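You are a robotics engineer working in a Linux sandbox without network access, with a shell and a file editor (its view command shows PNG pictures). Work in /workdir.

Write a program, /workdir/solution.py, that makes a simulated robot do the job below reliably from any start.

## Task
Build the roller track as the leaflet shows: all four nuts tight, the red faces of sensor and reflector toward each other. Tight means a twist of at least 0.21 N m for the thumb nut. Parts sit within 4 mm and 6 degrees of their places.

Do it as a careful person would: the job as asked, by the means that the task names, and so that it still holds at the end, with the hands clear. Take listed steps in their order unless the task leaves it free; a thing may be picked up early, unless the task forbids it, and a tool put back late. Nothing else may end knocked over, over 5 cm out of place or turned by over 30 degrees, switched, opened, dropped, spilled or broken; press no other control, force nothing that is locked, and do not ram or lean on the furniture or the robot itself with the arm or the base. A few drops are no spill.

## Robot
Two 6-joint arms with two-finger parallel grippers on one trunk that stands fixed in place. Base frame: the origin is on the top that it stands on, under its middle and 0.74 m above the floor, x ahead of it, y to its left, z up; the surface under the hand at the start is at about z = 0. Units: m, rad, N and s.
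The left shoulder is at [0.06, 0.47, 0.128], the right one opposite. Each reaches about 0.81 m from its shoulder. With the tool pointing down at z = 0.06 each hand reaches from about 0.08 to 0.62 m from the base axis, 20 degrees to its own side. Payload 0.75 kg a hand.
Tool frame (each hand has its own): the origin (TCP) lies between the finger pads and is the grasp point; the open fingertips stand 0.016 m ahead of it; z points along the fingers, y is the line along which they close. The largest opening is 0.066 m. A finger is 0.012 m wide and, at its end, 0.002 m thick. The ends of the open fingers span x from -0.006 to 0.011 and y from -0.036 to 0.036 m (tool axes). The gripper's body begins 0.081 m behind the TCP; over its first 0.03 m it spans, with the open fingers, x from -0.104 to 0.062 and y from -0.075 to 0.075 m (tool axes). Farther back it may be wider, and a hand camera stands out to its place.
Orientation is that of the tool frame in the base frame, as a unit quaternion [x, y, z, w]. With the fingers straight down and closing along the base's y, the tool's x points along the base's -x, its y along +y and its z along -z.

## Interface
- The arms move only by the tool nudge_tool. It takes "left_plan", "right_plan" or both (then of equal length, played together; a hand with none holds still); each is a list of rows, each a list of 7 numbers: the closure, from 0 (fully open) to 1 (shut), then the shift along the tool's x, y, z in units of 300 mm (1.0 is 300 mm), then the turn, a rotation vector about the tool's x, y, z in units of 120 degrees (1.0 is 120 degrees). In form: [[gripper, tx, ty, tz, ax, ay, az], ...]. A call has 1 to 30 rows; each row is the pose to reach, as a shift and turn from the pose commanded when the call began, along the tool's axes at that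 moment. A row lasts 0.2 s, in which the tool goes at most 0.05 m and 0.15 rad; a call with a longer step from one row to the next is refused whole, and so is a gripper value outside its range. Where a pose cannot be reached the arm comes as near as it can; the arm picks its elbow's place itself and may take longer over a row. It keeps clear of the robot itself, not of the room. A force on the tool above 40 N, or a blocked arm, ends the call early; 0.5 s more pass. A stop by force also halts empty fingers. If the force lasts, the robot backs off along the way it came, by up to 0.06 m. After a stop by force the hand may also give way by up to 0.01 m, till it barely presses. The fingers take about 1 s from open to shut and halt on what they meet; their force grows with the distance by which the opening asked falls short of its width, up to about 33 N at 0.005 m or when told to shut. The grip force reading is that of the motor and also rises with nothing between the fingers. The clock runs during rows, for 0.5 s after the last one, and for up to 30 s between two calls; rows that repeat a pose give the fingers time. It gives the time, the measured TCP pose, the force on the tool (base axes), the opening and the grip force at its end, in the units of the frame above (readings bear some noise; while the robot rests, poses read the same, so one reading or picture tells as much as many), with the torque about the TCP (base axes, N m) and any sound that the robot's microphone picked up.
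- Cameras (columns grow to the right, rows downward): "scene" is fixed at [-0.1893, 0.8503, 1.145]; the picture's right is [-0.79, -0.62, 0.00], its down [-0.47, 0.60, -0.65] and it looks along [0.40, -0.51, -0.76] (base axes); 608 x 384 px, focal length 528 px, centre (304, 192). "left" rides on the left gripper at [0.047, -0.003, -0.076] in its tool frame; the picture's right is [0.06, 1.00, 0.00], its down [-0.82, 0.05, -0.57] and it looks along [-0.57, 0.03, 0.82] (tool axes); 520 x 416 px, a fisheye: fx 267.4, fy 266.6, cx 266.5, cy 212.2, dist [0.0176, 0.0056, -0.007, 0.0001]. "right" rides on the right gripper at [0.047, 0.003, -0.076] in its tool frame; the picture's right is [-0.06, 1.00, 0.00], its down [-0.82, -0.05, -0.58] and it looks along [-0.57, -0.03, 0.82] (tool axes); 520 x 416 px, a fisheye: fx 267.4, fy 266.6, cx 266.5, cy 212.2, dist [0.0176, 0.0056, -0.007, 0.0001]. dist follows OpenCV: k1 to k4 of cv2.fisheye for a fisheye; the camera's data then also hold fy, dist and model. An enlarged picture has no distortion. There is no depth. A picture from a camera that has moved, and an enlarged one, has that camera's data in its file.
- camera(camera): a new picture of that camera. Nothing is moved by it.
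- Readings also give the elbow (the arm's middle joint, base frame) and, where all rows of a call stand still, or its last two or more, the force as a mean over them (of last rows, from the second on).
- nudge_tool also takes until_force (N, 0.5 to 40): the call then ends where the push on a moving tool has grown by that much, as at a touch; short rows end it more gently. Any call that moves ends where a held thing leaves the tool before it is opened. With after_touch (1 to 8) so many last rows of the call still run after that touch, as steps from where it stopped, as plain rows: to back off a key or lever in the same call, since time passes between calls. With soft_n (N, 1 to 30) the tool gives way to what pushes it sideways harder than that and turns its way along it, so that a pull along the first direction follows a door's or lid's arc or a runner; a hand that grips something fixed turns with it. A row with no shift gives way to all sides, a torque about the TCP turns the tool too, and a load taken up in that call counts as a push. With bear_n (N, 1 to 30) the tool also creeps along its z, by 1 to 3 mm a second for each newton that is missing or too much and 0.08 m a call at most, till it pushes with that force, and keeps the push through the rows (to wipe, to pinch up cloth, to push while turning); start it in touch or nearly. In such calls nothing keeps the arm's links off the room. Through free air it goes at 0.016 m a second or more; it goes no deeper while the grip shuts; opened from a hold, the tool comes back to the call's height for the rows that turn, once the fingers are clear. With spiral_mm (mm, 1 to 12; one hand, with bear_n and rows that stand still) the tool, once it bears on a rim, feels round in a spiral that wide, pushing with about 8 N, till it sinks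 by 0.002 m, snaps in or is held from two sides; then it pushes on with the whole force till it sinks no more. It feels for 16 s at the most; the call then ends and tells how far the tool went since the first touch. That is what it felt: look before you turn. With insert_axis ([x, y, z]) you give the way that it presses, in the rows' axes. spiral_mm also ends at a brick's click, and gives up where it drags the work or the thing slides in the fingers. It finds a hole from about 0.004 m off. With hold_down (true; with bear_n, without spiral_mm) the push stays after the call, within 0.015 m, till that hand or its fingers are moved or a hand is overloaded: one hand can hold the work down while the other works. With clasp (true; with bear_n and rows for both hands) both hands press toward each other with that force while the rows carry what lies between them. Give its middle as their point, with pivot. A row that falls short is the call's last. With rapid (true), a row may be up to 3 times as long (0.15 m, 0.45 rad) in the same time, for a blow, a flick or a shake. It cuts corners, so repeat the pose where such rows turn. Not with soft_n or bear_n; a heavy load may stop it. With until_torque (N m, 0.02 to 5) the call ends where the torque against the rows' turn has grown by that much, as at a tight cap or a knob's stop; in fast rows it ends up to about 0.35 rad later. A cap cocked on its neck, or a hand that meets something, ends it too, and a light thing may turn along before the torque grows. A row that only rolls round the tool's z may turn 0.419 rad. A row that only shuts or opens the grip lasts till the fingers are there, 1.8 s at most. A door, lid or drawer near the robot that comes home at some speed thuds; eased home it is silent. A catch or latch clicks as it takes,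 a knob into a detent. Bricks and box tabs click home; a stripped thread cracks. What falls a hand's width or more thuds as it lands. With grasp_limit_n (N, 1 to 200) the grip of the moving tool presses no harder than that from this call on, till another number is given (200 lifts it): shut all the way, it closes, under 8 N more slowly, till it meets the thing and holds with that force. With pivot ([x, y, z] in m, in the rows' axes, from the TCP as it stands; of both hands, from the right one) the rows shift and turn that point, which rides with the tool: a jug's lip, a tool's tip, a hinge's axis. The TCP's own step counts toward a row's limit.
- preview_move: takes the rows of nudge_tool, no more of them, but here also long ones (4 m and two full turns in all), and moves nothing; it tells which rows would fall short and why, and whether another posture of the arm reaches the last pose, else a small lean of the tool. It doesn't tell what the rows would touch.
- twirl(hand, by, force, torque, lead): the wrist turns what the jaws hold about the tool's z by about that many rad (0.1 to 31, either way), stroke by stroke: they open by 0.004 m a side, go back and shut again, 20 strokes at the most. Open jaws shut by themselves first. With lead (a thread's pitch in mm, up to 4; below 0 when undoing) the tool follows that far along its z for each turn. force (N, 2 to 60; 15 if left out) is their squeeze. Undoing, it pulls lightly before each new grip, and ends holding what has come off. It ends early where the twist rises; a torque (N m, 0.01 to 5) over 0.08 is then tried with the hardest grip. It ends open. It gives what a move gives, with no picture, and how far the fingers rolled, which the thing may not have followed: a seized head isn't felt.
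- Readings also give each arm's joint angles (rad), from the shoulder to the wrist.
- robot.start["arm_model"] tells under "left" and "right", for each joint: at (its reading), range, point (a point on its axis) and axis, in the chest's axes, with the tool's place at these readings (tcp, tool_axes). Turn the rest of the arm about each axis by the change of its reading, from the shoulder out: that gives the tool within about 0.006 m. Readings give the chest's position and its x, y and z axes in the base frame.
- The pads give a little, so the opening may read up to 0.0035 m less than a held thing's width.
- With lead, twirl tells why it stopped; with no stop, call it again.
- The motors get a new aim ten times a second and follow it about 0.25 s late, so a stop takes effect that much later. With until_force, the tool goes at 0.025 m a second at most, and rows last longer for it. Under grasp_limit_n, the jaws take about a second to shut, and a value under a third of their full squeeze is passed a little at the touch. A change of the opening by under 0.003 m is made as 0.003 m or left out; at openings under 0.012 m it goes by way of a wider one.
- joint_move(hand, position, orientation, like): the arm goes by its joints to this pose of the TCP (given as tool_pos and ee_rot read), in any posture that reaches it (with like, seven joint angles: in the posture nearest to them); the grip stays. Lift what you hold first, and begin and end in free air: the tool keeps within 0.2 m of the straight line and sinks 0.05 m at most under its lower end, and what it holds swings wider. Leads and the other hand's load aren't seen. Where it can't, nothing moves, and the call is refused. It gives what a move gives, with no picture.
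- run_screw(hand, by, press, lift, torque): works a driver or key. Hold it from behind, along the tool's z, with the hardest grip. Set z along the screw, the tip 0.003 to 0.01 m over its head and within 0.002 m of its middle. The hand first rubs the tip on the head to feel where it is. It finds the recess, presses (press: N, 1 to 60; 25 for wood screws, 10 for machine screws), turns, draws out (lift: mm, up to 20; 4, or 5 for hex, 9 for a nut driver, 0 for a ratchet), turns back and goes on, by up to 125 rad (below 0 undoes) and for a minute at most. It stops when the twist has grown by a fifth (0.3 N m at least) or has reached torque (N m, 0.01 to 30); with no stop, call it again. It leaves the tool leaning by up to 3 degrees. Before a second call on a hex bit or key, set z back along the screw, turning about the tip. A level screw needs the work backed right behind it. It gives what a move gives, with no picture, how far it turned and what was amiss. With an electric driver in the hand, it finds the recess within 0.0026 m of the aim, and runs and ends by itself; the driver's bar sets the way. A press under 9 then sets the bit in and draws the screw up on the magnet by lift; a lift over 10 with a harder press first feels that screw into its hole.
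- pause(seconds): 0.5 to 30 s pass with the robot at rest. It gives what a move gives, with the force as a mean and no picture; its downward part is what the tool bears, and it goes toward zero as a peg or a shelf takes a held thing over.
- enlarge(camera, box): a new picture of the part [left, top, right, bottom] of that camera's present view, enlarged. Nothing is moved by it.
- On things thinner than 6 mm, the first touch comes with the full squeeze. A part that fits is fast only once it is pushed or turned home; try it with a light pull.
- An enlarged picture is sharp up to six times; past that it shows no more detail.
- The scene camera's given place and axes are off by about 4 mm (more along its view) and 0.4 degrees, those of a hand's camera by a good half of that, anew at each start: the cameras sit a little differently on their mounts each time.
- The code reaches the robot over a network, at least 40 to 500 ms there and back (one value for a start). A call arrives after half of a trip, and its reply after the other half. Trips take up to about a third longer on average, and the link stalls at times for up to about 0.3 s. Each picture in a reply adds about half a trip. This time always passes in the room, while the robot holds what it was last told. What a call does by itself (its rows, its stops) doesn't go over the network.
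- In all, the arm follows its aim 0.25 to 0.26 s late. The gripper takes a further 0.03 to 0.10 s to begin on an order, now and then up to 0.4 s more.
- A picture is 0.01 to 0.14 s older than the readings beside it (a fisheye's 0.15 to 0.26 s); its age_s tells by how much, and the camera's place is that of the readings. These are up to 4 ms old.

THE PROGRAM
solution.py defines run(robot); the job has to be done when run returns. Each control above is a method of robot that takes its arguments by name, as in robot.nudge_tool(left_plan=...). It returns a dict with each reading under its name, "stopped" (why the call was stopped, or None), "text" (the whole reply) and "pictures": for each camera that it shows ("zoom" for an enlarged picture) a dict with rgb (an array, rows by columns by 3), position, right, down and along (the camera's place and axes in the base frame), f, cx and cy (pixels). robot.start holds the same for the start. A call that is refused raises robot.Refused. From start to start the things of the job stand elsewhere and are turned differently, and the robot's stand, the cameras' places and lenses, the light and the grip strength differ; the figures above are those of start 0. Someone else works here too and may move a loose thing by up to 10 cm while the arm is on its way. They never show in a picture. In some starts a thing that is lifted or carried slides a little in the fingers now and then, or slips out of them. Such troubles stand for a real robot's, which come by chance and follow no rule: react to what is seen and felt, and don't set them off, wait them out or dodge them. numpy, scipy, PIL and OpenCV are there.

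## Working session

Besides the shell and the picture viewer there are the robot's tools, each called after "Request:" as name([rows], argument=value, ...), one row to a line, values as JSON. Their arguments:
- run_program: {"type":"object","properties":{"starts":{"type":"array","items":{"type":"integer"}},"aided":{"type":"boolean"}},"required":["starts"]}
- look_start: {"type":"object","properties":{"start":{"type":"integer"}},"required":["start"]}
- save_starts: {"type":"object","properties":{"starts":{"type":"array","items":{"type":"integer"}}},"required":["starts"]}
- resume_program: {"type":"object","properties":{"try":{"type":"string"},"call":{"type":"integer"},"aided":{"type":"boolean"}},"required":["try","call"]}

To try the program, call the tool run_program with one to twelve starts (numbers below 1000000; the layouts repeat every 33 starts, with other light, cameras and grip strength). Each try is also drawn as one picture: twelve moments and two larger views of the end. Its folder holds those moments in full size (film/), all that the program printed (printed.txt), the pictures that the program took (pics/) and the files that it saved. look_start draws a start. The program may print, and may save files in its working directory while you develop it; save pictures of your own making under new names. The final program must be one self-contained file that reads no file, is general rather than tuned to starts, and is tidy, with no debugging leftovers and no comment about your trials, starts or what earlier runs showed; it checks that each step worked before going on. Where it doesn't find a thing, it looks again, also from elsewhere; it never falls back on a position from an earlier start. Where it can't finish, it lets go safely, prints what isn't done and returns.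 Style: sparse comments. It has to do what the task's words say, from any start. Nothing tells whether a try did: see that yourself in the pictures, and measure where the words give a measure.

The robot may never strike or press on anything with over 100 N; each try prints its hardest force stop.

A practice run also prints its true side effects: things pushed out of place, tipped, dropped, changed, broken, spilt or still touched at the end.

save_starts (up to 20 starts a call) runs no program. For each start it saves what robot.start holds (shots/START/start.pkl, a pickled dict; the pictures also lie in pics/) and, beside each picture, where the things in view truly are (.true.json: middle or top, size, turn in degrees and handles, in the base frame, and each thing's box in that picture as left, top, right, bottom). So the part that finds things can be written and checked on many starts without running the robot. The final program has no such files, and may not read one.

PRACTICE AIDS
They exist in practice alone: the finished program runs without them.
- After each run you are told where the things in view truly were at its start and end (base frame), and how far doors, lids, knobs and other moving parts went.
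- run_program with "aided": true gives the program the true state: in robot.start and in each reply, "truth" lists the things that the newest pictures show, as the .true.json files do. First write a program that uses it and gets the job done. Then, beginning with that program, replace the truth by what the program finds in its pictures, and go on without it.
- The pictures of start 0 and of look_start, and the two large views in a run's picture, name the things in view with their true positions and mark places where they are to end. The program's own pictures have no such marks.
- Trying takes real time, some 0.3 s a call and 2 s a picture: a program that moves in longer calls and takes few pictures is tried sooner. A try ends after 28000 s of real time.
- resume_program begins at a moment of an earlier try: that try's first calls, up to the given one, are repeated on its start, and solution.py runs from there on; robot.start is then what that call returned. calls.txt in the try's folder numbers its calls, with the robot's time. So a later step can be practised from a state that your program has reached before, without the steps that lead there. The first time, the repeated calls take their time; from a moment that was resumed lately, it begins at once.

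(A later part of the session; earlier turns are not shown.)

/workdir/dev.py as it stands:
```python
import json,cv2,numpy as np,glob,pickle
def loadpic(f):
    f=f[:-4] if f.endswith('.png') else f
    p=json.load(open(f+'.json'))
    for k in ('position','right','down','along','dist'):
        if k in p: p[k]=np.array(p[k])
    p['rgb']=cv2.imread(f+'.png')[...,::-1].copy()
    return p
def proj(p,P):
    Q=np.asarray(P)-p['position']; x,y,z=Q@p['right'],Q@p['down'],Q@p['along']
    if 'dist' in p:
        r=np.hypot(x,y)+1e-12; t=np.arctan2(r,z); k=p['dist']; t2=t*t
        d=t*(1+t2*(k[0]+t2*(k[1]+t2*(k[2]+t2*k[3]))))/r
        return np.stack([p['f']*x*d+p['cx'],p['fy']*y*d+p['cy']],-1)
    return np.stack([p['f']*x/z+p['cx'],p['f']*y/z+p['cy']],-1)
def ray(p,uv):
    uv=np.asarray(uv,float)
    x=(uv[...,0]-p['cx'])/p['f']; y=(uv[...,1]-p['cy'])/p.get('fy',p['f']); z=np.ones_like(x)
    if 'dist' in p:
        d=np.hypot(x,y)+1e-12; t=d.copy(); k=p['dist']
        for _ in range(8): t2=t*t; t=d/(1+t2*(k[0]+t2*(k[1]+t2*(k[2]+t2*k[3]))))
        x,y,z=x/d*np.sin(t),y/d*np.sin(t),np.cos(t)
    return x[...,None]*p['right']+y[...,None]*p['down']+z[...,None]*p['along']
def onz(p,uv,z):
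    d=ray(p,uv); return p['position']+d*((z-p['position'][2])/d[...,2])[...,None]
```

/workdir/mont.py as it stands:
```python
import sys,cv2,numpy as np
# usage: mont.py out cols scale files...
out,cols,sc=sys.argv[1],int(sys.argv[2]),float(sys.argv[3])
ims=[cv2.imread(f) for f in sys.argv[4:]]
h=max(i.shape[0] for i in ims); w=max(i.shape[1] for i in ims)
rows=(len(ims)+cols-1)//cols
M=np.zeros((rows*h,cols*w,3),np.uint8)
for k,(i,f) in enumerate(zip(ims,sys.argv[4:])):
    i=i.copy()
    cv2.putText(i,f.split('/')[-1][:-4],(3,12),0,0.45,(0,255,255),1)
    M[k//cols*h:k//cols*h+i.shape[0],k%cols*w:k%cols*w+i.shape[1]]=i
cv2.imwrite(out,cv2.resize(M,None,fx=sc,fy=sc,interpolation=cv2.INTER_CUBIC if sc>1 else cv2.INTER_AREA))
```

```bash
cd /workdir; cat > t1.py <<'E'
from dev import *
d='runs/005_start3/pics/'
P=[loadpic(d+f'00{i}_zoom') for i in (5,6,7,8)]
S=np.array([[431.4,65.8],[255.3,67.2],[429.3,-184.5],[253.1,-182.8]])/1000
o=S.mean(0); U=(S[2]+S[3]-S[0]-S[1]); U/=np.linalg.norm(U); V=np.array([-U[1],U[0]])
print(o,U,V)
sc=5000
us=-0.16+np.arange(int(.4*sc))/sc; vs=0.115-np.arange(int(.23*sc))/sc
UU,VV=np.meshgrid(us,vs)
W=np.concatenate([o+UU[...,None]*U+VV[...,None]*V,np.full(UU.shape+(1,),.012)],-1)
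acc=np.zeros(UU.shape+(3,));n=np.zeros(UU.shape)
for p in P:
    uv=(proj(p,W)-.5).astype('f'); ok=(uv[...,0]>1)&(uv[...,0]<606)&(uv[...,1]>1)&(uv[...,1]<382)
    acc+=cv2.remap(p['rgb'],uv[...,0],uv[...,1],cv2.INTER_CUBIC)*ok[...,None]; n+=ok
im=(acc/np.maximum(n,1)[...,None]).astype('u1')
g=im[...,0].astype('f')
m=((g>135)&(abs(VV)<.03)&(UU>-.09)&(UU<.082)).astype('u1')
cs,_=cv2.findContours(m,cv2.RETR_LIST,cv2.CHAIN_APPROX_NONE)
out=im[...,::-1].copy()
for c in cs:
    if len(c)>40:
        a=cv2.approxPolyDP(c,2.0,True)[:,0]
        print([(round(us[x]*1000,1).item(),round(vs[y]*1000,1).item()) for x,y in a]); cv2.polylines(out,[a],True,(0,0,255),1)
def px(u,v): return (int((u+.16)*sc),int((.115-v)*sc))
cv2.rectangle(out,px(-.15,.105),px(.225,-.105),(0,255,255),1)
for u,v,r in [(a*.125,b*.088,4) for a in(1,-1) for b in (1,-1)]+[(a,b*.088,3) for a in(.168,.188) for b in (1,-1)]+[(.207,.035,3),(.207,-.035,3)]+[(a,b*.06,5) for a in(-.14,.146) for b in (1,-1)]:
    cv2.circle(out,px(u,v),int(r*sc/1000),(0,0,255),1)
cv2.imwrite('v/a.png',out)
E
python3 t1.py
```

```text
[ 0.342275 -0.058575] [-0.00859453 -0.99996307] [ 0.99996307 -0.00859453]
[(-37.6, 6.6), (-33.6, 5.8), (-32.0, 4.0), (-31.2, 0.0), (-32.0, -3.6), (-33.8, -5.6), (-35.2, -6.2), (-39.4, -5.6), (-41.4, -3.4), (-42.0, -1.2), (-41.8, 2.6), (-41.0, 4.4), (-39.0, 6.2)]
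[(-26.2, 9.0), (-21.4, -8.8), (-17.0, -8.8), (-13.8, 4.6), (-10.6, -8.6), (-6.0, -8.8), (-1.4, 9.2), (-5.2, 9.0), (-8.2, -4.2), (-11.4, 9.0), (-15.8, 9.2), (-19.2, -4.6), (-22.2, 9.0)]
[(-61.0, 9.2), (-61.4, -8.6), (-48.0, -9.0), (-47.8, -6.0), (-57.6, -5.6), (-57.4, 9.0)]
[(-64.2, 9.2), (-77.4, 9.2), (-77.4, -8.8), (-73.6, -8.8), (-73.4, -2.2), (-64.2, -2.0), (-64.8, 0.8), (-72.8, 0.6), (-73.8, 1.2), (-73.2, 6.4), (-64.2, 6.2)]
[(-39.0, 9.4), (-42.4, 8.0), (-44.8, 5.2), (-45.8, 1.8), (-45.6, -2.6), (-44.6, -5.2), (-42.2, -7.8), (-38.4, -9.2), (-34.0, -9.0), (-30.6, -7.4), (-28.4, -4.6), (-27.4, -1.0), (-27.8, 3.6), (-29.2, 6.4), (-31.2, 8.2), (-34.2, 9.4)]
[(73.8, -2.8), (55.6, 11.8), (48.4, 15.6), (47.6, 4.0), (7.8, 4.0), (7.8, -4.0), (47.6, -4.0), (47.8, -15.8)]
[(45.8, 29.8), (82.0, 1.0), (82.0, 13.2), (61.0, 29.8)]
```

View /workdir/v/a.png

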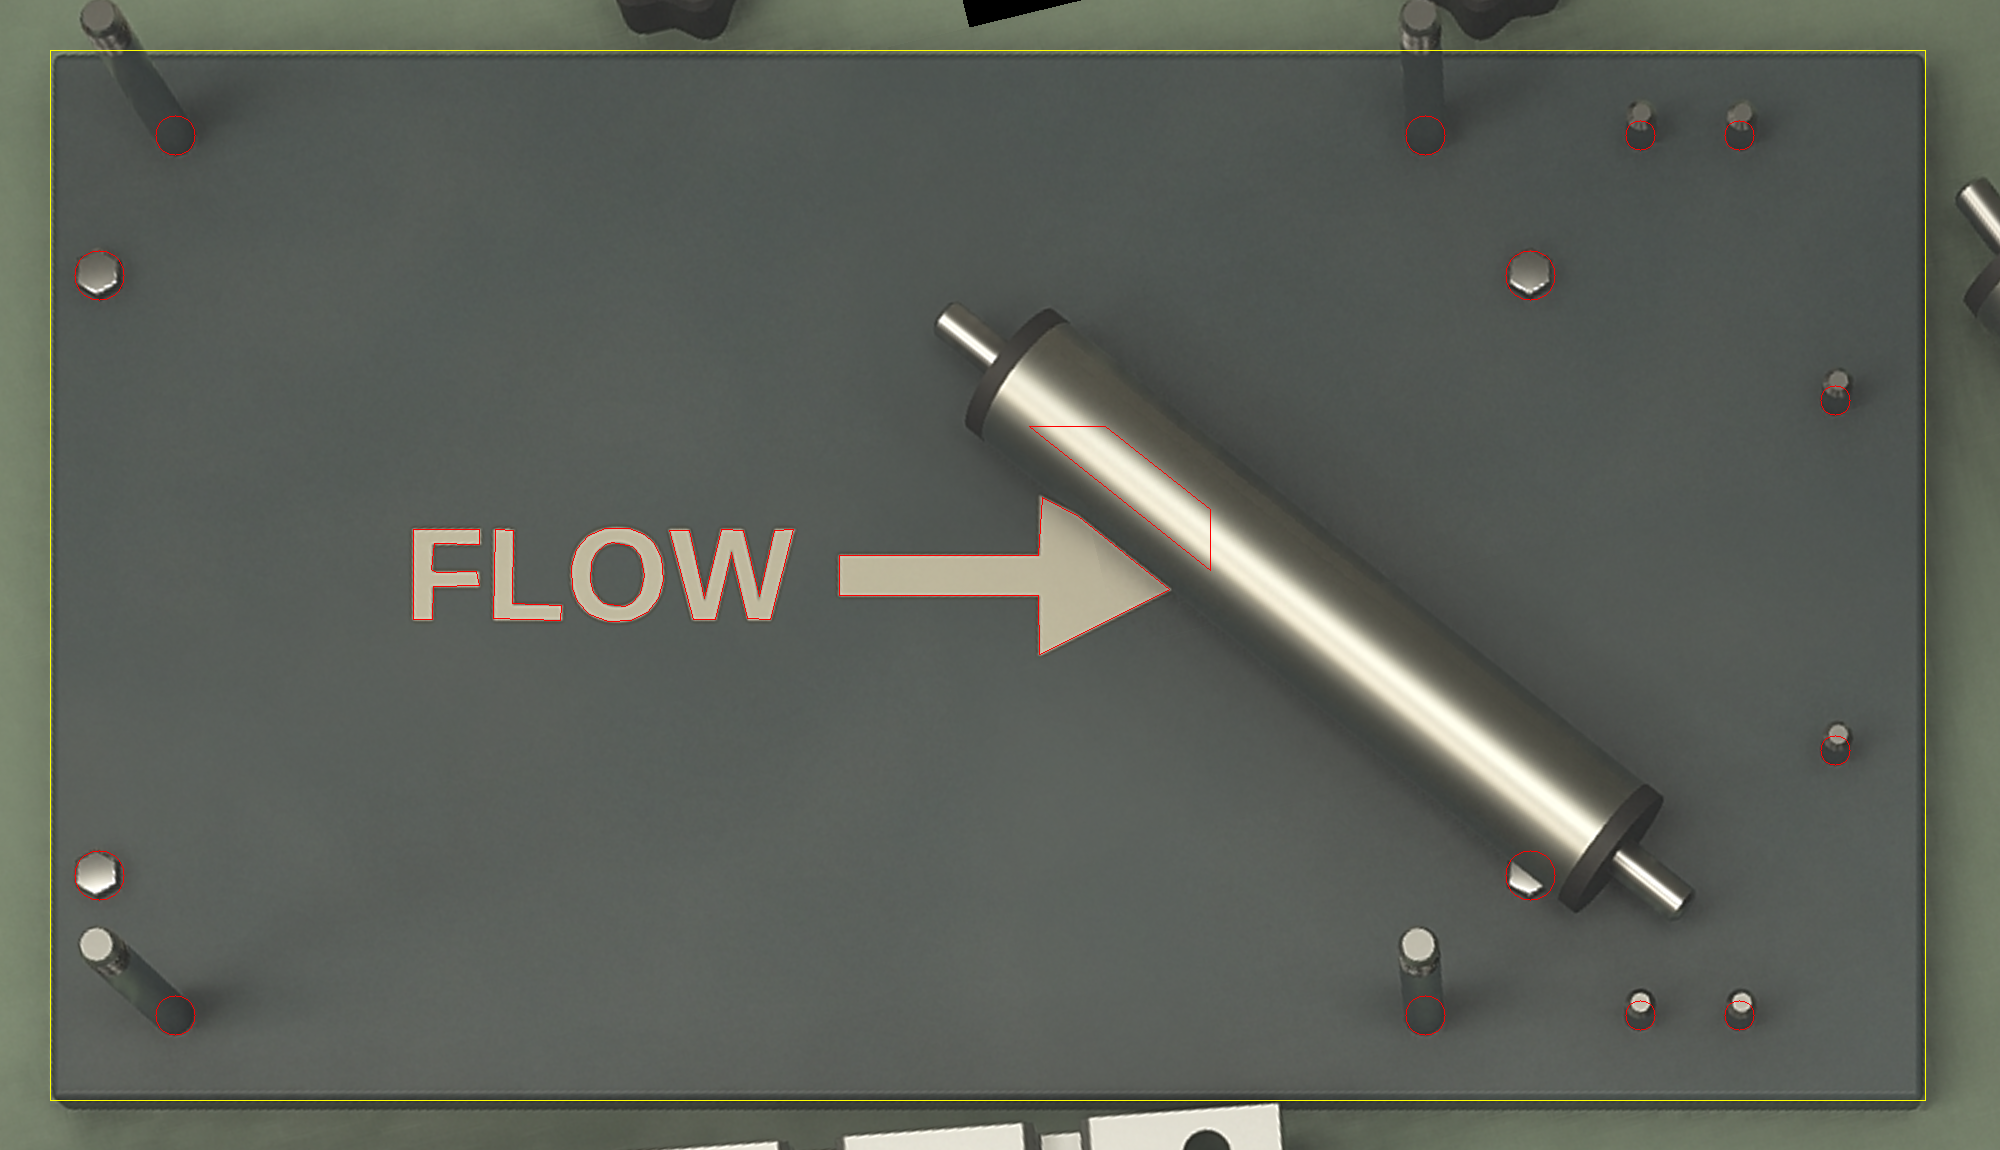

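```bash
cd /workdir
cat > kin.py <<'E'
import numpy as np
from scipy.spatial.transform import Rotation as Rot
def rz(a): c,s=np.cos(a),np.sin(a); return np.array([[c,-s,0],[s,c,0],[0,0,1.]])
def ry(a): c,s=np.cos(a),np.sin(a); return np.array([[c,0,s],[0,1.,0],[-s,0,c]])
def rx(a): c,s=np.cos(a),np.sin(a); return np.array([[1.,0,0],[0,c,-s],[0,s,c]])
def fk(s,q):
    R=rz(-s*q[0])@ry(q[1]); p=np.array([.06,.47*s,.128])+R@[.05955,0,.3]
    R=R@ry(q[2]); p=p+R@[0,0,.3]
    R=R@rz(-s*q[3])@ry(q[4])@rz(-s*q[5])
    return p+R@[0,0,.2],R
def ik(s,p,R):
    w=np.asarray(p)-R[:,2]*.2-[.06,.47*s,.128]
    h=np.arctan2(w[1],w[0]); r=np.hypot(w[0],w[1]); d=np.hypot(r,w[2]); a=np.hypot(.3,.05955); o=np.arctan2(.05955,.3)
    c=(d*d-a*a-.09)/(2*a*.3)
    if abs(c)>1: return None
    e=np.arccos(c); q1=np.arctan2(r,w[2])-np.arctan2(.3*np.sin(e),a+.3*c)-o; q2=e+o
    M=(rz(h)@ry(q1+q2)).T@R
    q4=np.arccos(np.clip(M[2,2],-1,1)); q3=np.arctan2(M[1,2],M[0,2]); q5=np.arctan2(M[2,1],-M[2,0])
    return np.array([-s*h,q1,q2,-s*q3,q4,-s*q5])
E
python3 - <<'E'
from kin import *
import pickle
for n,k,r in pickle.load(open('runs/005_start3/log.pkl','rb')):
    if n=='joint_move':
        h=k['hand'];s=1 if h=='left' else -1
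        q=np.delete(r[h+'_joint angles'],2);p,R=fk(s,q)
        print(np.round((p-r[h+'_tool_pos'])*1000,1),np.round(Rot.from_matrix(R.T@Rot.from_quat(r[h+'_ee_rot']).as_matrix()).as_rotvec(degrees=True),2),np.round(ik(s,k['position'],Rot.from_quat(k['orientation']).as_matrix())-q,4))
E
cat kin.py > solution.py; cat >> solution.py <<'E'
import pickle
LOG=[]
def call(robot,name,**k):
    r=getattr(robot,name)(**k)
    LOG.append((name,k,{a:(b if a!='pictures' else {c:{x:y for x,y in p.items() if x!='rgb'} for c,p in b.items()}) for a,b in r.items()}))
    return r
def run(robot):
    rng=np.random.default_rng(1)
    def jm(h,p,R):
        try: return call(robot,'joint_move',hand=h,position=list(p),orientation=list(Rot.from_matrix(R).as_quat()))
        except robot.Refused as e: print('refused',e)
    D=ry(np.pi)
    jm('right',[0.3,-0.47,0.28],D)
    for h,s in (('left',1),('right',-1)):
        n=0
        while n<16:
            yaw=-s*rng.uniform(-.5,2.2)
            R=Rot.from_rotvec(np.r_[rng.normal(0,.2,2),0]).as_matrix()@rz(yaw)@D
            c=R@[-.45,0,.89]
            z=rng.uniform(.15,.28)
            p=np.array([.33,-.02+s*.03,0.01])+np.r_[rng.normal(0,.03,2),0]-c*(z/-c[2])
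            q=ik(s,p,R)
            if q is None or q[2]<.45 or p[0]>.40 or p[0]<.17 or abs(q[3])>1 or q[4]>2.1: continue
            if jm(h,p,R) is None: continue
            call(robot,'pause',seconds=.5)
            call(robot,'camera',camera=h); n+=1
        if s==1: jm(h,[0.3,0.47,0.28],D)
    jm('right',[0.28,-0.12,0.14],rz(1.57)@D)
    for ax in (1,2,3):
        for st in [2]*5+[-2]*8+[2]*3:
            row=[0]*7; row[ax]=st/300
            call(robot,'nudge_tool',right_plan=[row])
    pickle.dump(LOG,open('log.pkl','wb'))
E
```

```text
[-0.2  0.  -0.6] [ 0.   -0.08 -0.11] [-0.002  -0.0137 -0.0016  0.002  -0.002  -0.    ]
[-0.1 -0.4 -0.5] [-0.   -0.08 -0.06] [-0.003  -0.0137 -0.0016  0.002  -0.      0.    ]
[ 0.  -0.1 -0.1] [ 0.02 -0.03  0.  ] [ 0.0026 -0.0015 -0.0012  0.     -0.0018  0.0046]
[-0.2 -0.1 -0.3] [ 0.01 -0.07  0.04] [-0.0017 -0.0005 -0.022   0.002   0.003  -0.0015]
[-0.1 -0.2 -0.5] [-0.07 -0.13  0.07] [ 0.0004 -0.0057 -0.0142  0.002   0.0005  0.006 ]
[-0.5 -0.6 -1. ] [ 0.06 -0.05 -0.05] [-0.0047 -0.0204  0.0009  0.002  -0.0039 -0.0035]
```

Request:
run_program(starts=[0])

```text
start 0: the program ran to its end; ended at 156 s after 147 calls; force stops 0; side effects: none; picture: runs/006_start0/film.png
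truly, at the start (base frame, m): slotted rail middle [0.329, 0.251, 0.02], turned 0.0 degrees; guide strip middle [0.36, 0.35, 0.008], turned 2.0 degrees; slotted rail middle [0.344, 0.286, 0.02], turned 1.0 degrees; guide strip middle [0.323, 0.411, 0.008], turned 6.0 degrees; plain roller middle [0.26, -0.35, 0.024], turned -96.0 degrees; plain roller middle [0.377, -0.509, 0.014], turned 81.0 degrees; plain roller middle [0.105, 0.031, 0.014], turned 171.0 degrees; brake roller middle [0.271, -0.254, 0.024], turned -96.0 degrees; plain roller middle [0.266, -0.302, 0.024], turned -96.0 degrees; light sensor middle [0.492, 0.506, 0.038], turned 142.0 degrees; reflector middle [0.491, 0.144, 0.038], turned 67.0 degrees; end stop middle [0.316, 0.468, 0.031], turned 98.0 degrees; thumb nut middle [0.441, -0.34, 0.009], turned -122.0 degrees; thumb nut middle [0.437, -0.201, 0.009], turned 154.0 degrees; thumb nut middle [0.48, -0.417, 0.009], turned 19.0 degrees; roller cradle middle [0.266, -0.302, 0.014], turned -96.0 degrees
truly, at the end (base frame, m): slotted rail middle [0.329, 0.251, 0.02], turned 0.0 degrees; guide strip middle [0.36, 0.35, 0.008], turned 2.0 degrees; slotted rail middle [0.344, 0.286, 0.02], turned 1.0 degrees; guide strip middle [0.323, 0.411, 0.008], turned 6.0 degrees; plain roller middle [0.26, -0.35, 0.024], turned -96.0 degrees; plain roller middle [0.377, -0.509, 0.014], turned 81.0 degrees; plain roller middle [0.105, 0.031, 0.014], turned 171.0 degrees; brake roller middle [0.271, -0.254, 0.024], turned -96.0 degrees; plain roller middle [0.266, -0.302, 0.024], turned -96.0 degrees; light sensor middle [0.492, 0.506, 0.038], turned 142.0 degrees; reflector middle [0.491, 0.144, 0.038], turned 67.0 degrees; end stop middle [0.316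, 0.468, 0.031], turned 98.0 degrees; thumb nut middle [0.441, -0.34, 0.009], turned -122.0 degrees; thumb nut middle [0.437, -0.201, 0.009], turned 154.0 degrees; thumb nut middle [0.48, -0.417, 0.009], turned 19.0 degrees; thumb nut middle [0.561, -0.423, 0.009], turned -162.0 degrees
```

```bash
cd /workdir; d=$(ls -d runs/* | tail -1); echo $d; python3 mont.py v/a.png 8 0.45 $(ls $d/pics/*left.png | tail -16) $(ls $d/pics/*right.png | tail -16); python3 - <<E
import pickle,numpy as np
from kin import *
L=pickle.load(open('$d/log.pkl','rb'))
k0=[i for i,l in enumerate(L) if l[0]=='nudge_tool'][0]
p=np.array(L[k0-1][1]['position']);R=Rot.from_quat(L[k0-1][1]['orientation']).as_matrix()
for n,k,r in L[k0-1:]:
    if n=='nudge_tool': p=p+R@np.array(k['right_plan'][0][1:4])*.3
    print(round(r['time_s'],1),np.round(p*1000,1),np.round((r['right_tool_pos']-p)*1000,1),np.round((np.delete(r['right_joint angles'],2)-ik(-1,p,R))*1000).astype(int),r['right_contact_force'])
E
```

```text
runs/006_start0
113.5 [ 280. -120.  140.] [ -1.6   0.6 -12. ] [ 2 31  0  2  2  5] [7.8, 13.5, 0.7]
114.4 [ 280. -122.  140.] [ -1.6   0.3 -11.7] [ 4 27  1  2  3  6] [7.3, 14.4, 1.1]
115.2 [ 280. -124.  140.] [ -1.8  -0.2 -11.2] [ 3 26  2  2  4  6] [8.0, 12.2, 2.6]
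116.1 [ 280. -126.  140.] [ -1.7   0.6 -11.8] [ 3 29  1  2  2  6] [7.4, 13.4, 0.2]
117.0 [ 280. -128.  140.] [ -1.6  -0.  -11.5] [ 3 30  1  0  2  6] [7.9, 12.5, 0.6]
117.9 [ 280. -130.  140.] [ -1.3   1.  -11.3] [ 3 30 -3  0  4  6] [7.8, 12.6, 1.4]
118.8 [ 280. -128.  140.] [ -1.3  -1.5 -11.6] [ 1 25  8  0  1  2] [4.2, 8.5, -1.3]
119.7 [ 280. -126.  140.] [ -1.3  -3.5 -11.4] [-2 17 15  0 -1 -1] [-1.8, -3.7, -4.3]
120.6 [ 280. -124.  140.] [-1.  -3.8 -9.6] [-2 12 18  0 -3  1] [-4.0, -6.6, -4.6]
121.5 [ 280. -122.  140.] [-1.8 -4.5 -9.1] [-3  6 22  0 -5 -1] [-3.8, -6.7, -4.0]
122.3 [ 280. -120.  140.] [-1.2 -4.  -6.6] [-3  3 19  0 -5  0] [-6.1, -10.6, -3.1]
123.3 [ 280. -118.  140.] [-1.3 -4.2 -6.4] [-3  2 20  0 -5 -1] [-6.5, -10.4, -2.2]
124.2 [ 280. -116.  140.] [-1.5 -3.8 -6.4] [-3  4 18  0 -5  0] [-6.7, -10.2, -2.4]
125.1 [ 280. -114.  140.] [-1.3 -3.7 -6.2] [-1  3 19  0 -5  0] [-5.0, -10.4, -2.7]
126.0 [ 280. -116.  140.] [-1.2 -1.6 -6.2] [ 1  9  9  0 -2  2] [0.1, -0.5, 1.2]
126.9 [ 280. -118.  140.] [-1.2  0.3 -6.4] [ 4 14  1  0  0  5] [5.3, 7.3, 3.0]
127.8 [ 280. -120.  140.] [-2.2  0.5 -8.4] [ 4 20  2  0  2  7] [6.0, 8.8, 2.2]
128.7 [ 278. -120.  140.] [-0.  -0.3 -9.3] [-2 23 -2  0  2  1] [5.9, 11.1, 1.5]
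129.6 [ 276. -120.  140.] [  1.1  -1.6 -10.8] [-4 27  1  0  2 -1] [7.3, 10.5, 1.4]
130.5 [ 274. -120.  140.] [  0.8  -1.3 -11.5] [-3 28  2  0  4 -2] [9.4, 12.1, 1.3]
131.4 [ 272. -120.  140.] [  0.8  -1.1 -11.3] [-3 28  0  0  5 -1] [8.2, 13.2, 2.0]
132.2 [ 270. -120.  140.] [  0.8  -1.1 -12. ] [-4 30  2  0  2 -1] [8.0, 11.9, 1.0]
133.1 [ 272. -120.  140.] [ -1.3  -1.1 -11.9] [ 2 24  7  0  1  3] [5.1, 9.0, -0.7]
134.0 [ 274. -120.  140.] [ -2.4  -1.5 -11.8] [ 3 21 12  0  0  5] [0.7, 1.6, -1.9]
134.9 [ 276. -120.  140.] [ -3.   -2.4 -11.7] [ 3 18 15  0 -2  6] [-1.8, -2.2, -4.9]
135.8 [ 278. -120.  140.] [ -3.5  -3.1 -11.2] [ 4 14 18  0 -3  4] [-3.0, -4.9, -3.3]
136.7 [ 280. -120.  140.] [-3.4 -2.8 -9.8] [ 2 11 19  0 -5  5] [-4.5, -6.0, -4.4]
137.6 [ 282. -120.  140.] [-3.3 -2.7 -8.5] [ 3  7 17  0 -4  5] [-5.6, -8.5, -4.1]
138.4 [ 284. -120.  140.] [-3.5 -2.3 -7.1] [ 4  4 17  0 -6  7] [-6.7, -8.7, -3.8]
139.3 [ 286. -120.  140.] [-4.  -2.8 -6.4] [ 5  2 20  0 -5  8] [-7.4, -10.9, -3.3]
140.2 [ 284. -120.  140.] [-1.5 -3.  -6.7] [-1  6 15  0 -4  2] [-3.8, -5.4, -0.2]
141.1 [ 282. -120.  140.] [-0.2 -2.5 -6.7] [-2  9 10  0 -2  0] [1.1, -0.2, -0.2]
142.0 [ 280. -120.  140.] [ 0.5 -1.5 -6.5] [-5 13  5  0 -1 -2] [-0.6, -1.1, -0.9]
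142.8 [ 280. -120.  138.] [ 0.5 -1.4 -4.6] [-3 11  1  0  4  0] [2.3, 3.2, 4.1]
143.7 [ 280. -120.  136.] [ 0.3 -1.5 -4.7] [-3 10  3  0  3  0] [3.3, 4.3, 3.2]
144.7 [ 280. -120.  134.] [ 0.4 -0.7 -3.1] [-3  8  0  0  4  0] [2.2, 3.4, 4.0]
145.7 [ 280. -120.  132.] [ 0.2 -1.4 -2.8] [-3  6  1  0  4  0] [2.5, 4.1, 4.9]
146.5 [ 280. -120.  130.] [ 0.1 -1.4 -2.6] [-3  5  3  0  2  0] [2.3, 3.6, 4.9]
147.4 [ 280. -120.  132.] [ 0.  -1.6 -5. ] [-3  6  8  0 -4  0] [-0.3, -0.6, -0.2]
148.3 [ 280. -120.  134.] [-0.5 -2.5 -7.2] [-3  8 12  0 -5  0] [-1.5, -3.1, -0.9]
149.2 [ 280. -120.  136.] [-1.2 -3.1 -9.1] [-3 10 17  0 -6  0] [-2.6, -5.7, -3.4]
150.1 [ 280. -120.  138.] [-1.3 -3.5 -9.8] [-3 13 17  0 -3  0] [-4.2, -7.3, -4.3]
150.9 [ 280. -120.  140.] [-1.1 -3.1 -9.9] [-3 15 16  0 -5  0] [-3.6, -5.8, -4.1]
151.9 [ 280. -120.  142.] [ -1.2  -3.4 -11.4] [-3 16 19  0 -6  0] [-2.9, -5.4, -5.2]
152.8 [ 280. -120.  144.] [ -1.2  -3.8 -12.3] [-3 16 20  0 -6  0] [-2.2, -3.8, -5.3]
153.7 [ 280. -120.  146.] [ -1.1  -3.4 -12.3] [-1 17 17  0 -5  0] [-1.8, -2.9, -6.0]
154.6 [ 280. -120.  144.] [ -1.1  -3.3 -10. ] [-1 16 12  0  1  0] [0.1, -0.2, -1.5]
155.4 [ 280. -120.  142.] [-0.5 -2.3 -7.9] [-1 14  7  0  1  0] [1.9, 2.4, 1.5]
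156.3 [ 280. -120.  140.] [ 0.2 -1.4 -5.9] [-1 13  3  0  2  0] [2.7, 5.1, 3.3]
```

View /workdir/v/a.png

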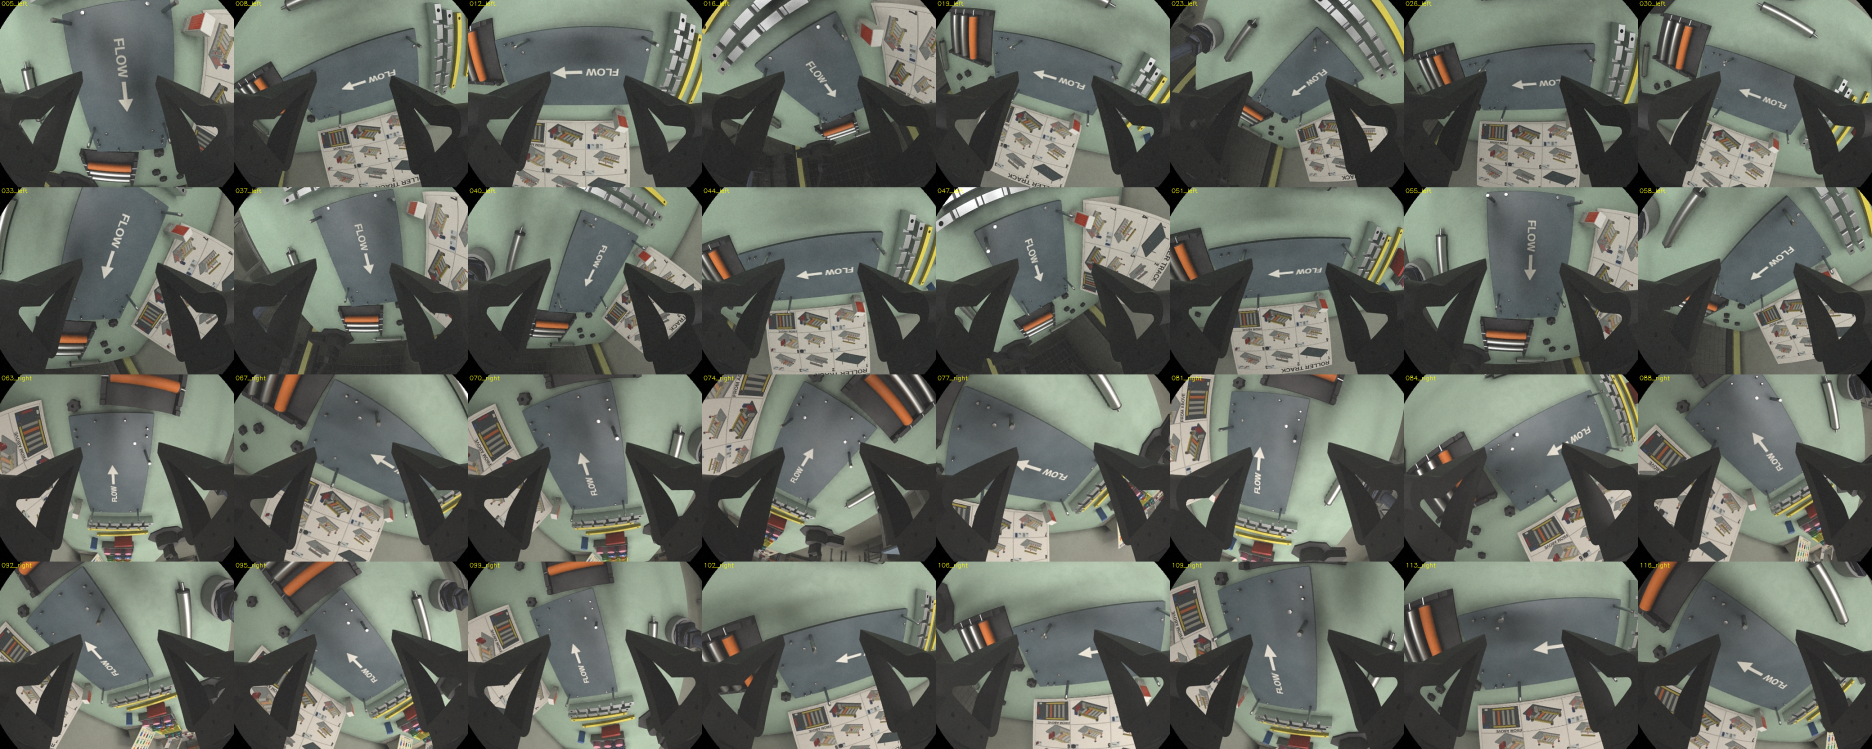

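```bash
cd /workdir; cat > t2.py <<'E'
from dev import *
from kin import *
from scipy.optimize import least_squares
from scipy.ndimage import map_coordinates
import sys
MARK=[[(-37.6,6.6),(-33.6,5.8),(-32,4),(-31.2,0),(-32,-3.6),(-33.8,-5.6),(-35.2,-6.2),(-39.4,-5.6),(-41.4,-3.4),(-42,-1.2),(-41.8,2.6),(-41,4.4),(-39,6.2)],
[(-26.2,9),(-21.4,-8.8),(-17,-8.8),(-13.8,4.6),(-10.6,-8.8),(-6,-8.8),(-1.3,9.2),(-5.2,9.2),(-8.2,-4.2),(-11.4,9.2),(-15.8,9.2),(-19.2,-4.6),(-22.2,9.2)],
[(-61.3,9.2),(-61.3,-8.8),(-47.8,-8.8),(-47.8,-5.8),(-57.5,-5.8),(-57.5,9.2)],
[(-64.2,9.2),(-77.5,9.2),(-77.5,-8.8),(-73.6,-8.8),(-73.6,-2.1),(-64.3,-2.1),(-64.3,.8),(-73.6,.8),(-73.6,6.3),(-64.2,6.3)],
[(-39,9.4),(-42.4,8),(-44.8,5.2),(-45.8,1.8),(-45.6,-2.6),(-44.6,-5.2),(-42.2,-7.8),(-38.4,-9.2),(-34,-9),(-30.6,-7.4),(-28.4,-4.6),(-27.4,-1),(-27.8,3.6),(-29.2,6.4),(-31.2,8.2),(-34.2,9.4)],
[(80,0),(47.8,16),(47.8,4),(7.8,4),(7.8,-4),(47.8,-4),(47.8,-16)]]
def poly(pts,z,step):
    P=[];N=[]
    pts=np.array(pts,float)
    for a,b in zip(pts,np.roll(pts,-1,0)):
        L=np.linalg.norm(b-a); n=max(1,int(L/step)); t=(b-a)/L
        for k in range(n): P.append([*(a+(b-a)*(k+.5)/n),z]);N.append([t[1],-t[0],0])
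    return np.array(P),np.array(N)
mk=[poly(np.array(m)/1000,.012,.003) for m in MARK]
MP=np.vstack([m[0] for m in mk]);MN=np.vstack([m[1] for m in mk])
OP,ON=poly([(-.15,-.105),(.225,-.105),(.225,.105),(-.15,.105)],.012,.006)
def moved(p,x):
    R=Rot.from_rotvec(x[3:]).as_matrix(); q=dict(p); q['position']=p['position']+x[:3]
    for k in('right','down','along'): q[k]=R@p[k]
    return q
def toplate(p,o,a):
    R=rz(a).T; q=dict(p); q['position']=R@(p['position']-o)
    for k in('right','down','along'): q[k]=R@p[k]
    return q
def samp(im,uv): return map_coordinates(im,[uv[...,1]-.5,uv[...,0]-.5],order=1,mode='nearest')
def fit(p,mask,show=None):
    f=cv2.GaussianBlur(p['rgb'].astype('f'),(0,0),.6)+4
    lum=np.log(f.sum(2)); grn=np.log(f[...,1]/f[...,2])*3+lum*.5
    def model(c):
        side=((c['position']-OP)*ON).sum(1)>0
        O=OP.copy(); O[side,2]=.0006; O[~side,2]=.0115; O-=ON*.0004
        return np.vstack([MP,O]),np.vstack([MN,ON]),np.r_[np.zeros(len(MP)),np.ones(len(O))]>0
    def scan(c,S):
        P,N,o=model(c); uv=proj(c,P); T=np.cross([0,0,1],N)
        t=proj(c,P+T*1e-4)-uv; n=np.stack([t[:,1],-t[:,0]],1); n/=np.linalg.norm(n,axis=1)[:,None]
        n*=np.sign(((proj(c,P+N*1e-4)-uv)*n).sum(1))[:,None]
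        return P,uv,n,o
    # coarse
    P,uv,n,o=scan(p,0)
    gs=[np.stack(np.gradient(cv2.GaussianBlur(a,(0,0),2))[::-1],-1)*~mask[...,None] for a in(-lum,grn)]
    best=(-1,)
    for rzz in np.radians(np.arange(-8,8.1,2)):
      c=moved(p,np.r_[0,0,0,p['along']*rzz]); P,uv,n,o=scan(c,0)
      d=np.stack(np.meshgrid(np.arange(-44,45,2),np.arange(-44,45,2)),-1).reshape(-1,2)
      U=np.round(uv[None]+d[:,None]).astype(int); ok=(U[...,0]>0)&(U[...,0]<520)&(U[...,1]>0)&(U[...,1]<416)
      U=np.clip(U,0,[519,415]); g=np.where(o[None,:,None],gs[1][U[...,1],U[...,0]],gs[0][U[...,1],U[...,0]])
      s=(np.clip((g*n).sum(-1),0,.08)*ok).sum(1); k=s.argmax()
      if s[k]>best[0]: best=(s[k],c,d[k])
    c=best[1]; d=best[2]; c=moved(c,np.r_[0,0,0,(-c['down']*d[0]+c['right']*d[1])/267])
    for S in (14,10,7,5,3,2,2):
        P,uv,n,o=scan(c,S); s=np.arange(-S-1,S+1.01,.5)
        U=uv[:,None]+s[None,:,None]*n[:,None]
        v=np.where(o[:,None],samp(grn,U),-samp(lum,U)); g=v[:,2:]-v[:,:-2]
        bad=samp(mask.astype('f'),U)[:,1:-1]>0.01
        g[bad]=0
        k=np.clip((g*np.exp(-.5*(s[1:-1]/S)**2)).argmax(1),1,g.shape[1]-2); i=np.arange(len(k))
        a,b,e=g[i,k-1],g[i,k],g[i,k+1]
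        off=s[1:-1][k]+.5*np.clip((a-e)/(2*np.minimum(a-2*b+e,-1e-6)),-1,1)
        ok=(b>.06)&~bad.any(1)&(uv>2).all(1)&(uv<[518,414]).all(1)
        tg=uv+off[:,None]*n
        r=least_squares(lambda x:np.r_[((proj(moved(c,x),P[ok])-tg[ok])*n[ok]).sum(1),x[:3]*S*10],np.zeros(6),loss='cauchy',f_scale=S/6,x_scale=.01)
        c=moved(c,r.x)
    if show is not None:
        im=p['rgb'][...,::-1].copy()
        for u in proj(c,P): cv2.circle(im,tuple(np.int32(u)),0,(0,0,255),-1)
        show.append(im)
    return c,ok.sum(),np.median(abs(r.fun[:-3]))
if __name__=='__main__':
  d='runs/006_start0'
  L=[l for l in pickle.load(open(d+'/log.pkl','rb')) if l[0]=='camera']
  fs=sorted(glob.glob(d+'/pics/*t.png'))[2:]
  out=[];show=[]
  for h in('left','right'):
    ps=[loadpic(f) for f in fs if h in f]; ls=[l for l in L if l[1]['camera']==h]
    mask=cv2.dilate((np.max([cv2.GaussianBlur(p['rgb'].max(2),(0,0),1) for p in ps],0)<75).astype('u1'),np.ones((5,5)))>0
    for p,l in zip(ps,ls):
        p0=toplate(p,np.array([.335,.035,0]),-np.pi/2)
        c,n,e=fit(p0,mask,show)
        A=np.array([p0[k] for k in('right','down','along')]).T;B=np.array([c[k] for k in('right','down','along')]).T
        print(h,n,round(e,2),np.round((c['position']-p0['position'])*1000,1),np.round(Rot.from_matrix(B@A.T).as_rotvec(degrees=True),2),np.round(Rot.from_matrix(A.T@B).as_rotvec(degrees=True),2))
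        out.append((h,l[2],p,c['position'],B))
  pickle.dump(out,open('v/cal0.pkl','wb'))
  cv2.imwrite('v/a.png',np.vstack([np.hstack(show[k:k+16:4]) for k in (0,16)]))
E
python3 t2.py
```

```text
left 296 0.3 [ 14.3 -13.4   5.5] [ 2.35  1.75 -1.56] [2.11 1.28 2.21]
left 307 0.35 [ 12.1 -21.4   0.3] [ 3.84  0.67 -1.74] [-3.45  0.39  2.49]
left 315 0.29 [ 13.3 -22.    0.4] [ 3.64  1.17 -1.69] [-3.59 -0.1   2.13]
left 301 0.29 [ 12.4 -11.1   2.1] [ 1.93  2.86 -2.4 ] [ 2.96 -2.04  2.18]
left 318 0.37 [ 14.4 -21.8   0.7] [ 3.77  0.99 -1.58] [-3.46 -1.37  1.96]
left 332 0.32 [  9.1 -18.9  -2.2] [ 3.94  1.71 -1.72] [-0.73  1.38  4.36]
left 276 0.33 [ 12.7 -23.   -2.4] [ 4.2   1.03 -1.71] [-3.65 -0.11  2.87]
left 295 0.34 [ 14.3 -21.8   0.2] [ 3.37  0.94 -0.84] [-3.35 -0.72  1.08]
left 303 0.34 [ 13.5 -18.4   6. ] [ 3.43  0.9  -1.84] [-1.13  2.06  3.23]
left 322 0.3 [ 11.6 -10.2   2. ] [ 1.8   1.84 -0.74] [2.33 0.66 1.14]
left 354 0.29 [ 11.7 -19.2   0.2] [ 4.34  0.47 -1.69] [-1.75  2.36  3.65]
left 303 0.4 [ 13.1 -21.    1.8] [ 3.57  0.46 -2.02] [-3.52 -0.74  2.02]
left 329 0.32 [ 12.2 -14.1   6.4] [ 3.31  1.9  -2.21] [ 0.8  -0.17  4.33]
left 303 0.35 [ 14.7 -22.5   2.5] [ 3.49  0.27 -1.38] [-3.64 -0.49  0.81]
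left 346 0.27 [ 12.  -16.5   5.4] [ 3.05  1.35 -1.07] [1.22 2.15 2.48]
left 310 0.33 [ 11.5 -18.   -1.6] [ 4.11  0.78 -2.44] [-2.34  0.28  4.23]
right 343 0.31 [ 12.2 -24.1  -2.7] [-0.29  5.27  0.19] [-5.27  0.34  0.15]
right 147 0.15 [-21.5 -28.5  -3.2] [-0.58  4.78  0.13] [-1.84  3.14  3.15]
right 350 0.3 [ 11.9 -24.2  -2.5] [-0.94  5.21  0.16] [-4.79  1.67  1.53]
right 319 0.32 [ 11.  -18.9  -0.5] [-0.89  4.88  0.26] [-4.66 -1.52 -0.85]
right 309 0.29 [ 11.2 -22.9   2.7] [-0.5   5.4  -1.61] [-3.14  3.1   3.53]
right 325 0.29 [ 12.9 -24.1  -4.7] [-1.63  4.84  0.94] [-5.11  0.87 -0.14]
right 309 0.2 [ 12.4 -20.7   6.6] [ 0.19  5.26 -1.35] [2.25 3.95 2.97]
right 314 0.26 [ 13.2 -22.6  -0.7] [-0.21  5.55  0.09] [-4.36  3.18  1.31]
right 342 0.34 [ 10.6 -27.2  -1.1] [-1.48  4.96 -0.14] [-3.56  2.53  2.77]
right 321 0.25 [ 12.1 -23.9  -2.4] [-0.53  5.61 -0.19] [-4.05  3.44  1.88]
right 347 0.26 [ 13.5 -22.8  -3.7] [-1.47  4.99  1.25] [-4.5   2.86  0.54]
right 194 0.24 [  9.5 -25.8   5.4] [-1.    4.77 -0.73] [1.69 3.05 3.49]
right 185 0.22 [ 12.  -26.1   2.1] [-1.09  4.84  0.48] [2.31 4.04 1.8 ]
right 344 0.31 [ 11.3 -25.1  -3.3] [-2.13  4.55  0.17] [-4.11  1.79  2.27]
right 191 0.2 [  9.9 -23.4   4.4] [-0.76  5.   -0.57] [1.42 3.84 3.02]
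right 304 0.3 [ 10.6 -24.2   0.5] [-0.75  5.32 -1.02] [-2.84  3.54  3.05]
```

View /workdir/v/a.png

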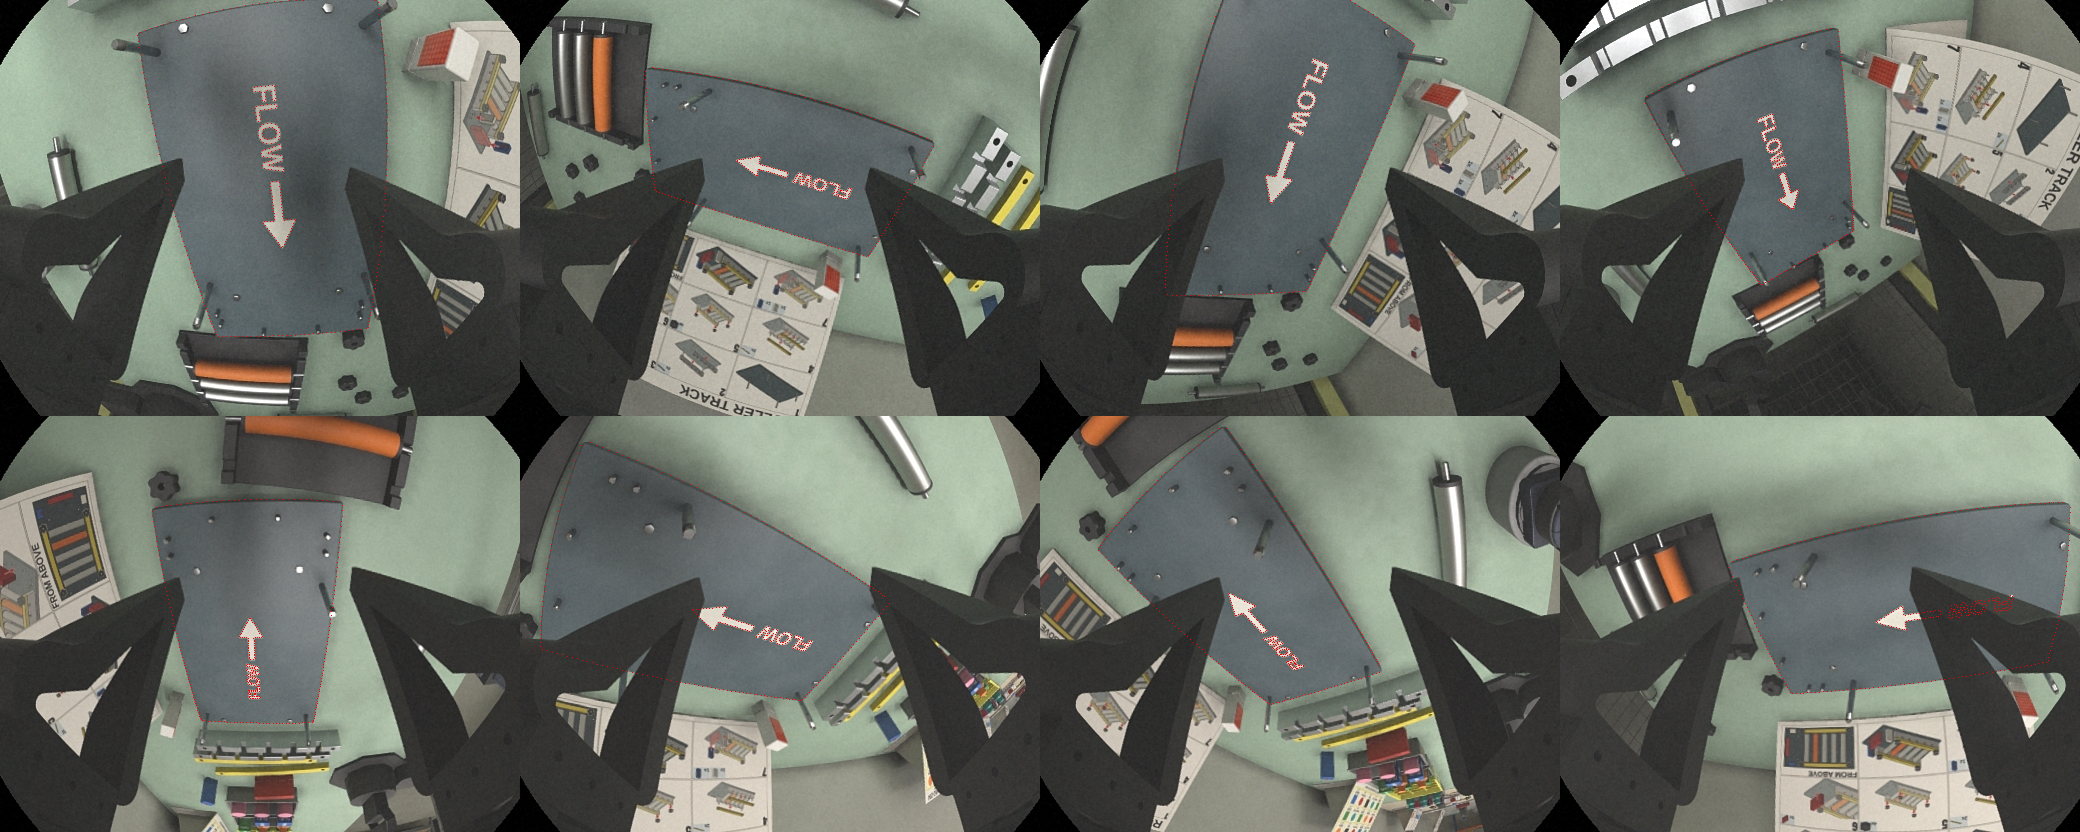

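```bash
cd /workdir; cat > t3.py <<'E'
from dev import *
from kin import *
from scipy.optimize import least_squares
np.set_printoptions(suppress=True,linewidth=170,precision=2)
D=pickle.load(open('v/cal0.pkl','rb')); del D[17]
obs=[]
for h,r,p,c,B in D:
    s=1 if h=='left' else -1
    P=np.array(r[h+'_tool_pos']);R=Rot.from_quat(r[h+'_ee_rot']).as_matrix()
    A=np.array([p[k] for k in('right','down','along')]).T
    obs.append((s,ik(s,P,R),R.T@(p['position']-P),Rot.from_matrix(R.T@A),c,B,np.array(r[h+'_contact_force']),P,R))
for s in(1,-1):
    print(np.mean([o[2] for o in obs if o[0]==s],0)*1000,np.std([o[2] for o in obs if o[0]==s],0)*1000,Rot.concatenate([o[3] for o in obs if o[0]==s]).mean().as_rotvec(degrees=True))
def res(x,use,w=True):
    out=[]
    for s,q,t,M,c,B,F,P0,R0 in obs:
        y=x[3:].reshape(2,-1)[(1-s)//2]*use
        w_=P0-R0[:,2]*.2-[.06,.47*s,0]; r=np.hypot(*w_[:2])
        dq=y[:6]+np.r_[0,y[12]*(r-.45)/.1,y[13]*(np.sin(q[1]+q[2])-.9),0,y[14]*np.sin(q[1]+q[2]+q[4]),0]+y[15:21]*(q-[.8,.3,1.3,0,1.5,0])
        p,R=fk(s,q+dq)
        G=Rot.from_rotvec(y[24:27]).as_matrix(); sh=np.array([.06,.47*s,0])
        p=G@(p-sh)+sh+y[21:24];R=G@R
        pc=p+R@(t+y[6:9]); Rc=R@Rot.from_rotvec(y[9:12]).as_matrix()@M.as_matrix()
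        Z=rz(-np.pi/2+x[2]).T
        pc=Z@(pc-[.335+x[0],.035+x[1],0]); Rc=Z@Rc
        e=Rot.from_matrix(Rc@B.T).as_rotvec()
        out.append(np.r_[(pc-c)*1000,np.degrees(e)*5])
    return np.r_[np.ravel(out),x*10] if w else np.array(out)/[1,1,1,5,5,5]
for name,idx in (('off',range(6)),('off+mount',range(12)),('+grav',range(15)),('+scale',list(range(12))+list(range(15,21))),('+base',list(range(12))+list(range(21,27))),('all',range(27))):
    use=np.zeros(27);use[list(idx)]=1
    r=least_squares(res,np.zeros(57),args=(use,),x_scale=.01)
    e=res(r.x,use,False); print(name,np.sqrt((e**2).mean(0)),r.x[:3]*1000); print(r.x[3:].reshape(2,-1)[:,list(idx)]*1000)
    if name=='+grav': print(np.c_[e,[o[1] for o in obs],[o[6] for o in obs]])
E
python3 t3.py
```

```text
Traceback (most recent call last):
  File "/workdir/t3.py", line 9, in <module>
    P=np.array(r[h+'_tool_pos']);R=Rot.from_quat(r[h+'_ee_rot']).as_matrix()
               ~^^^^^^^^^^^^^^^
KeyError: 'left_tool_pos'
```

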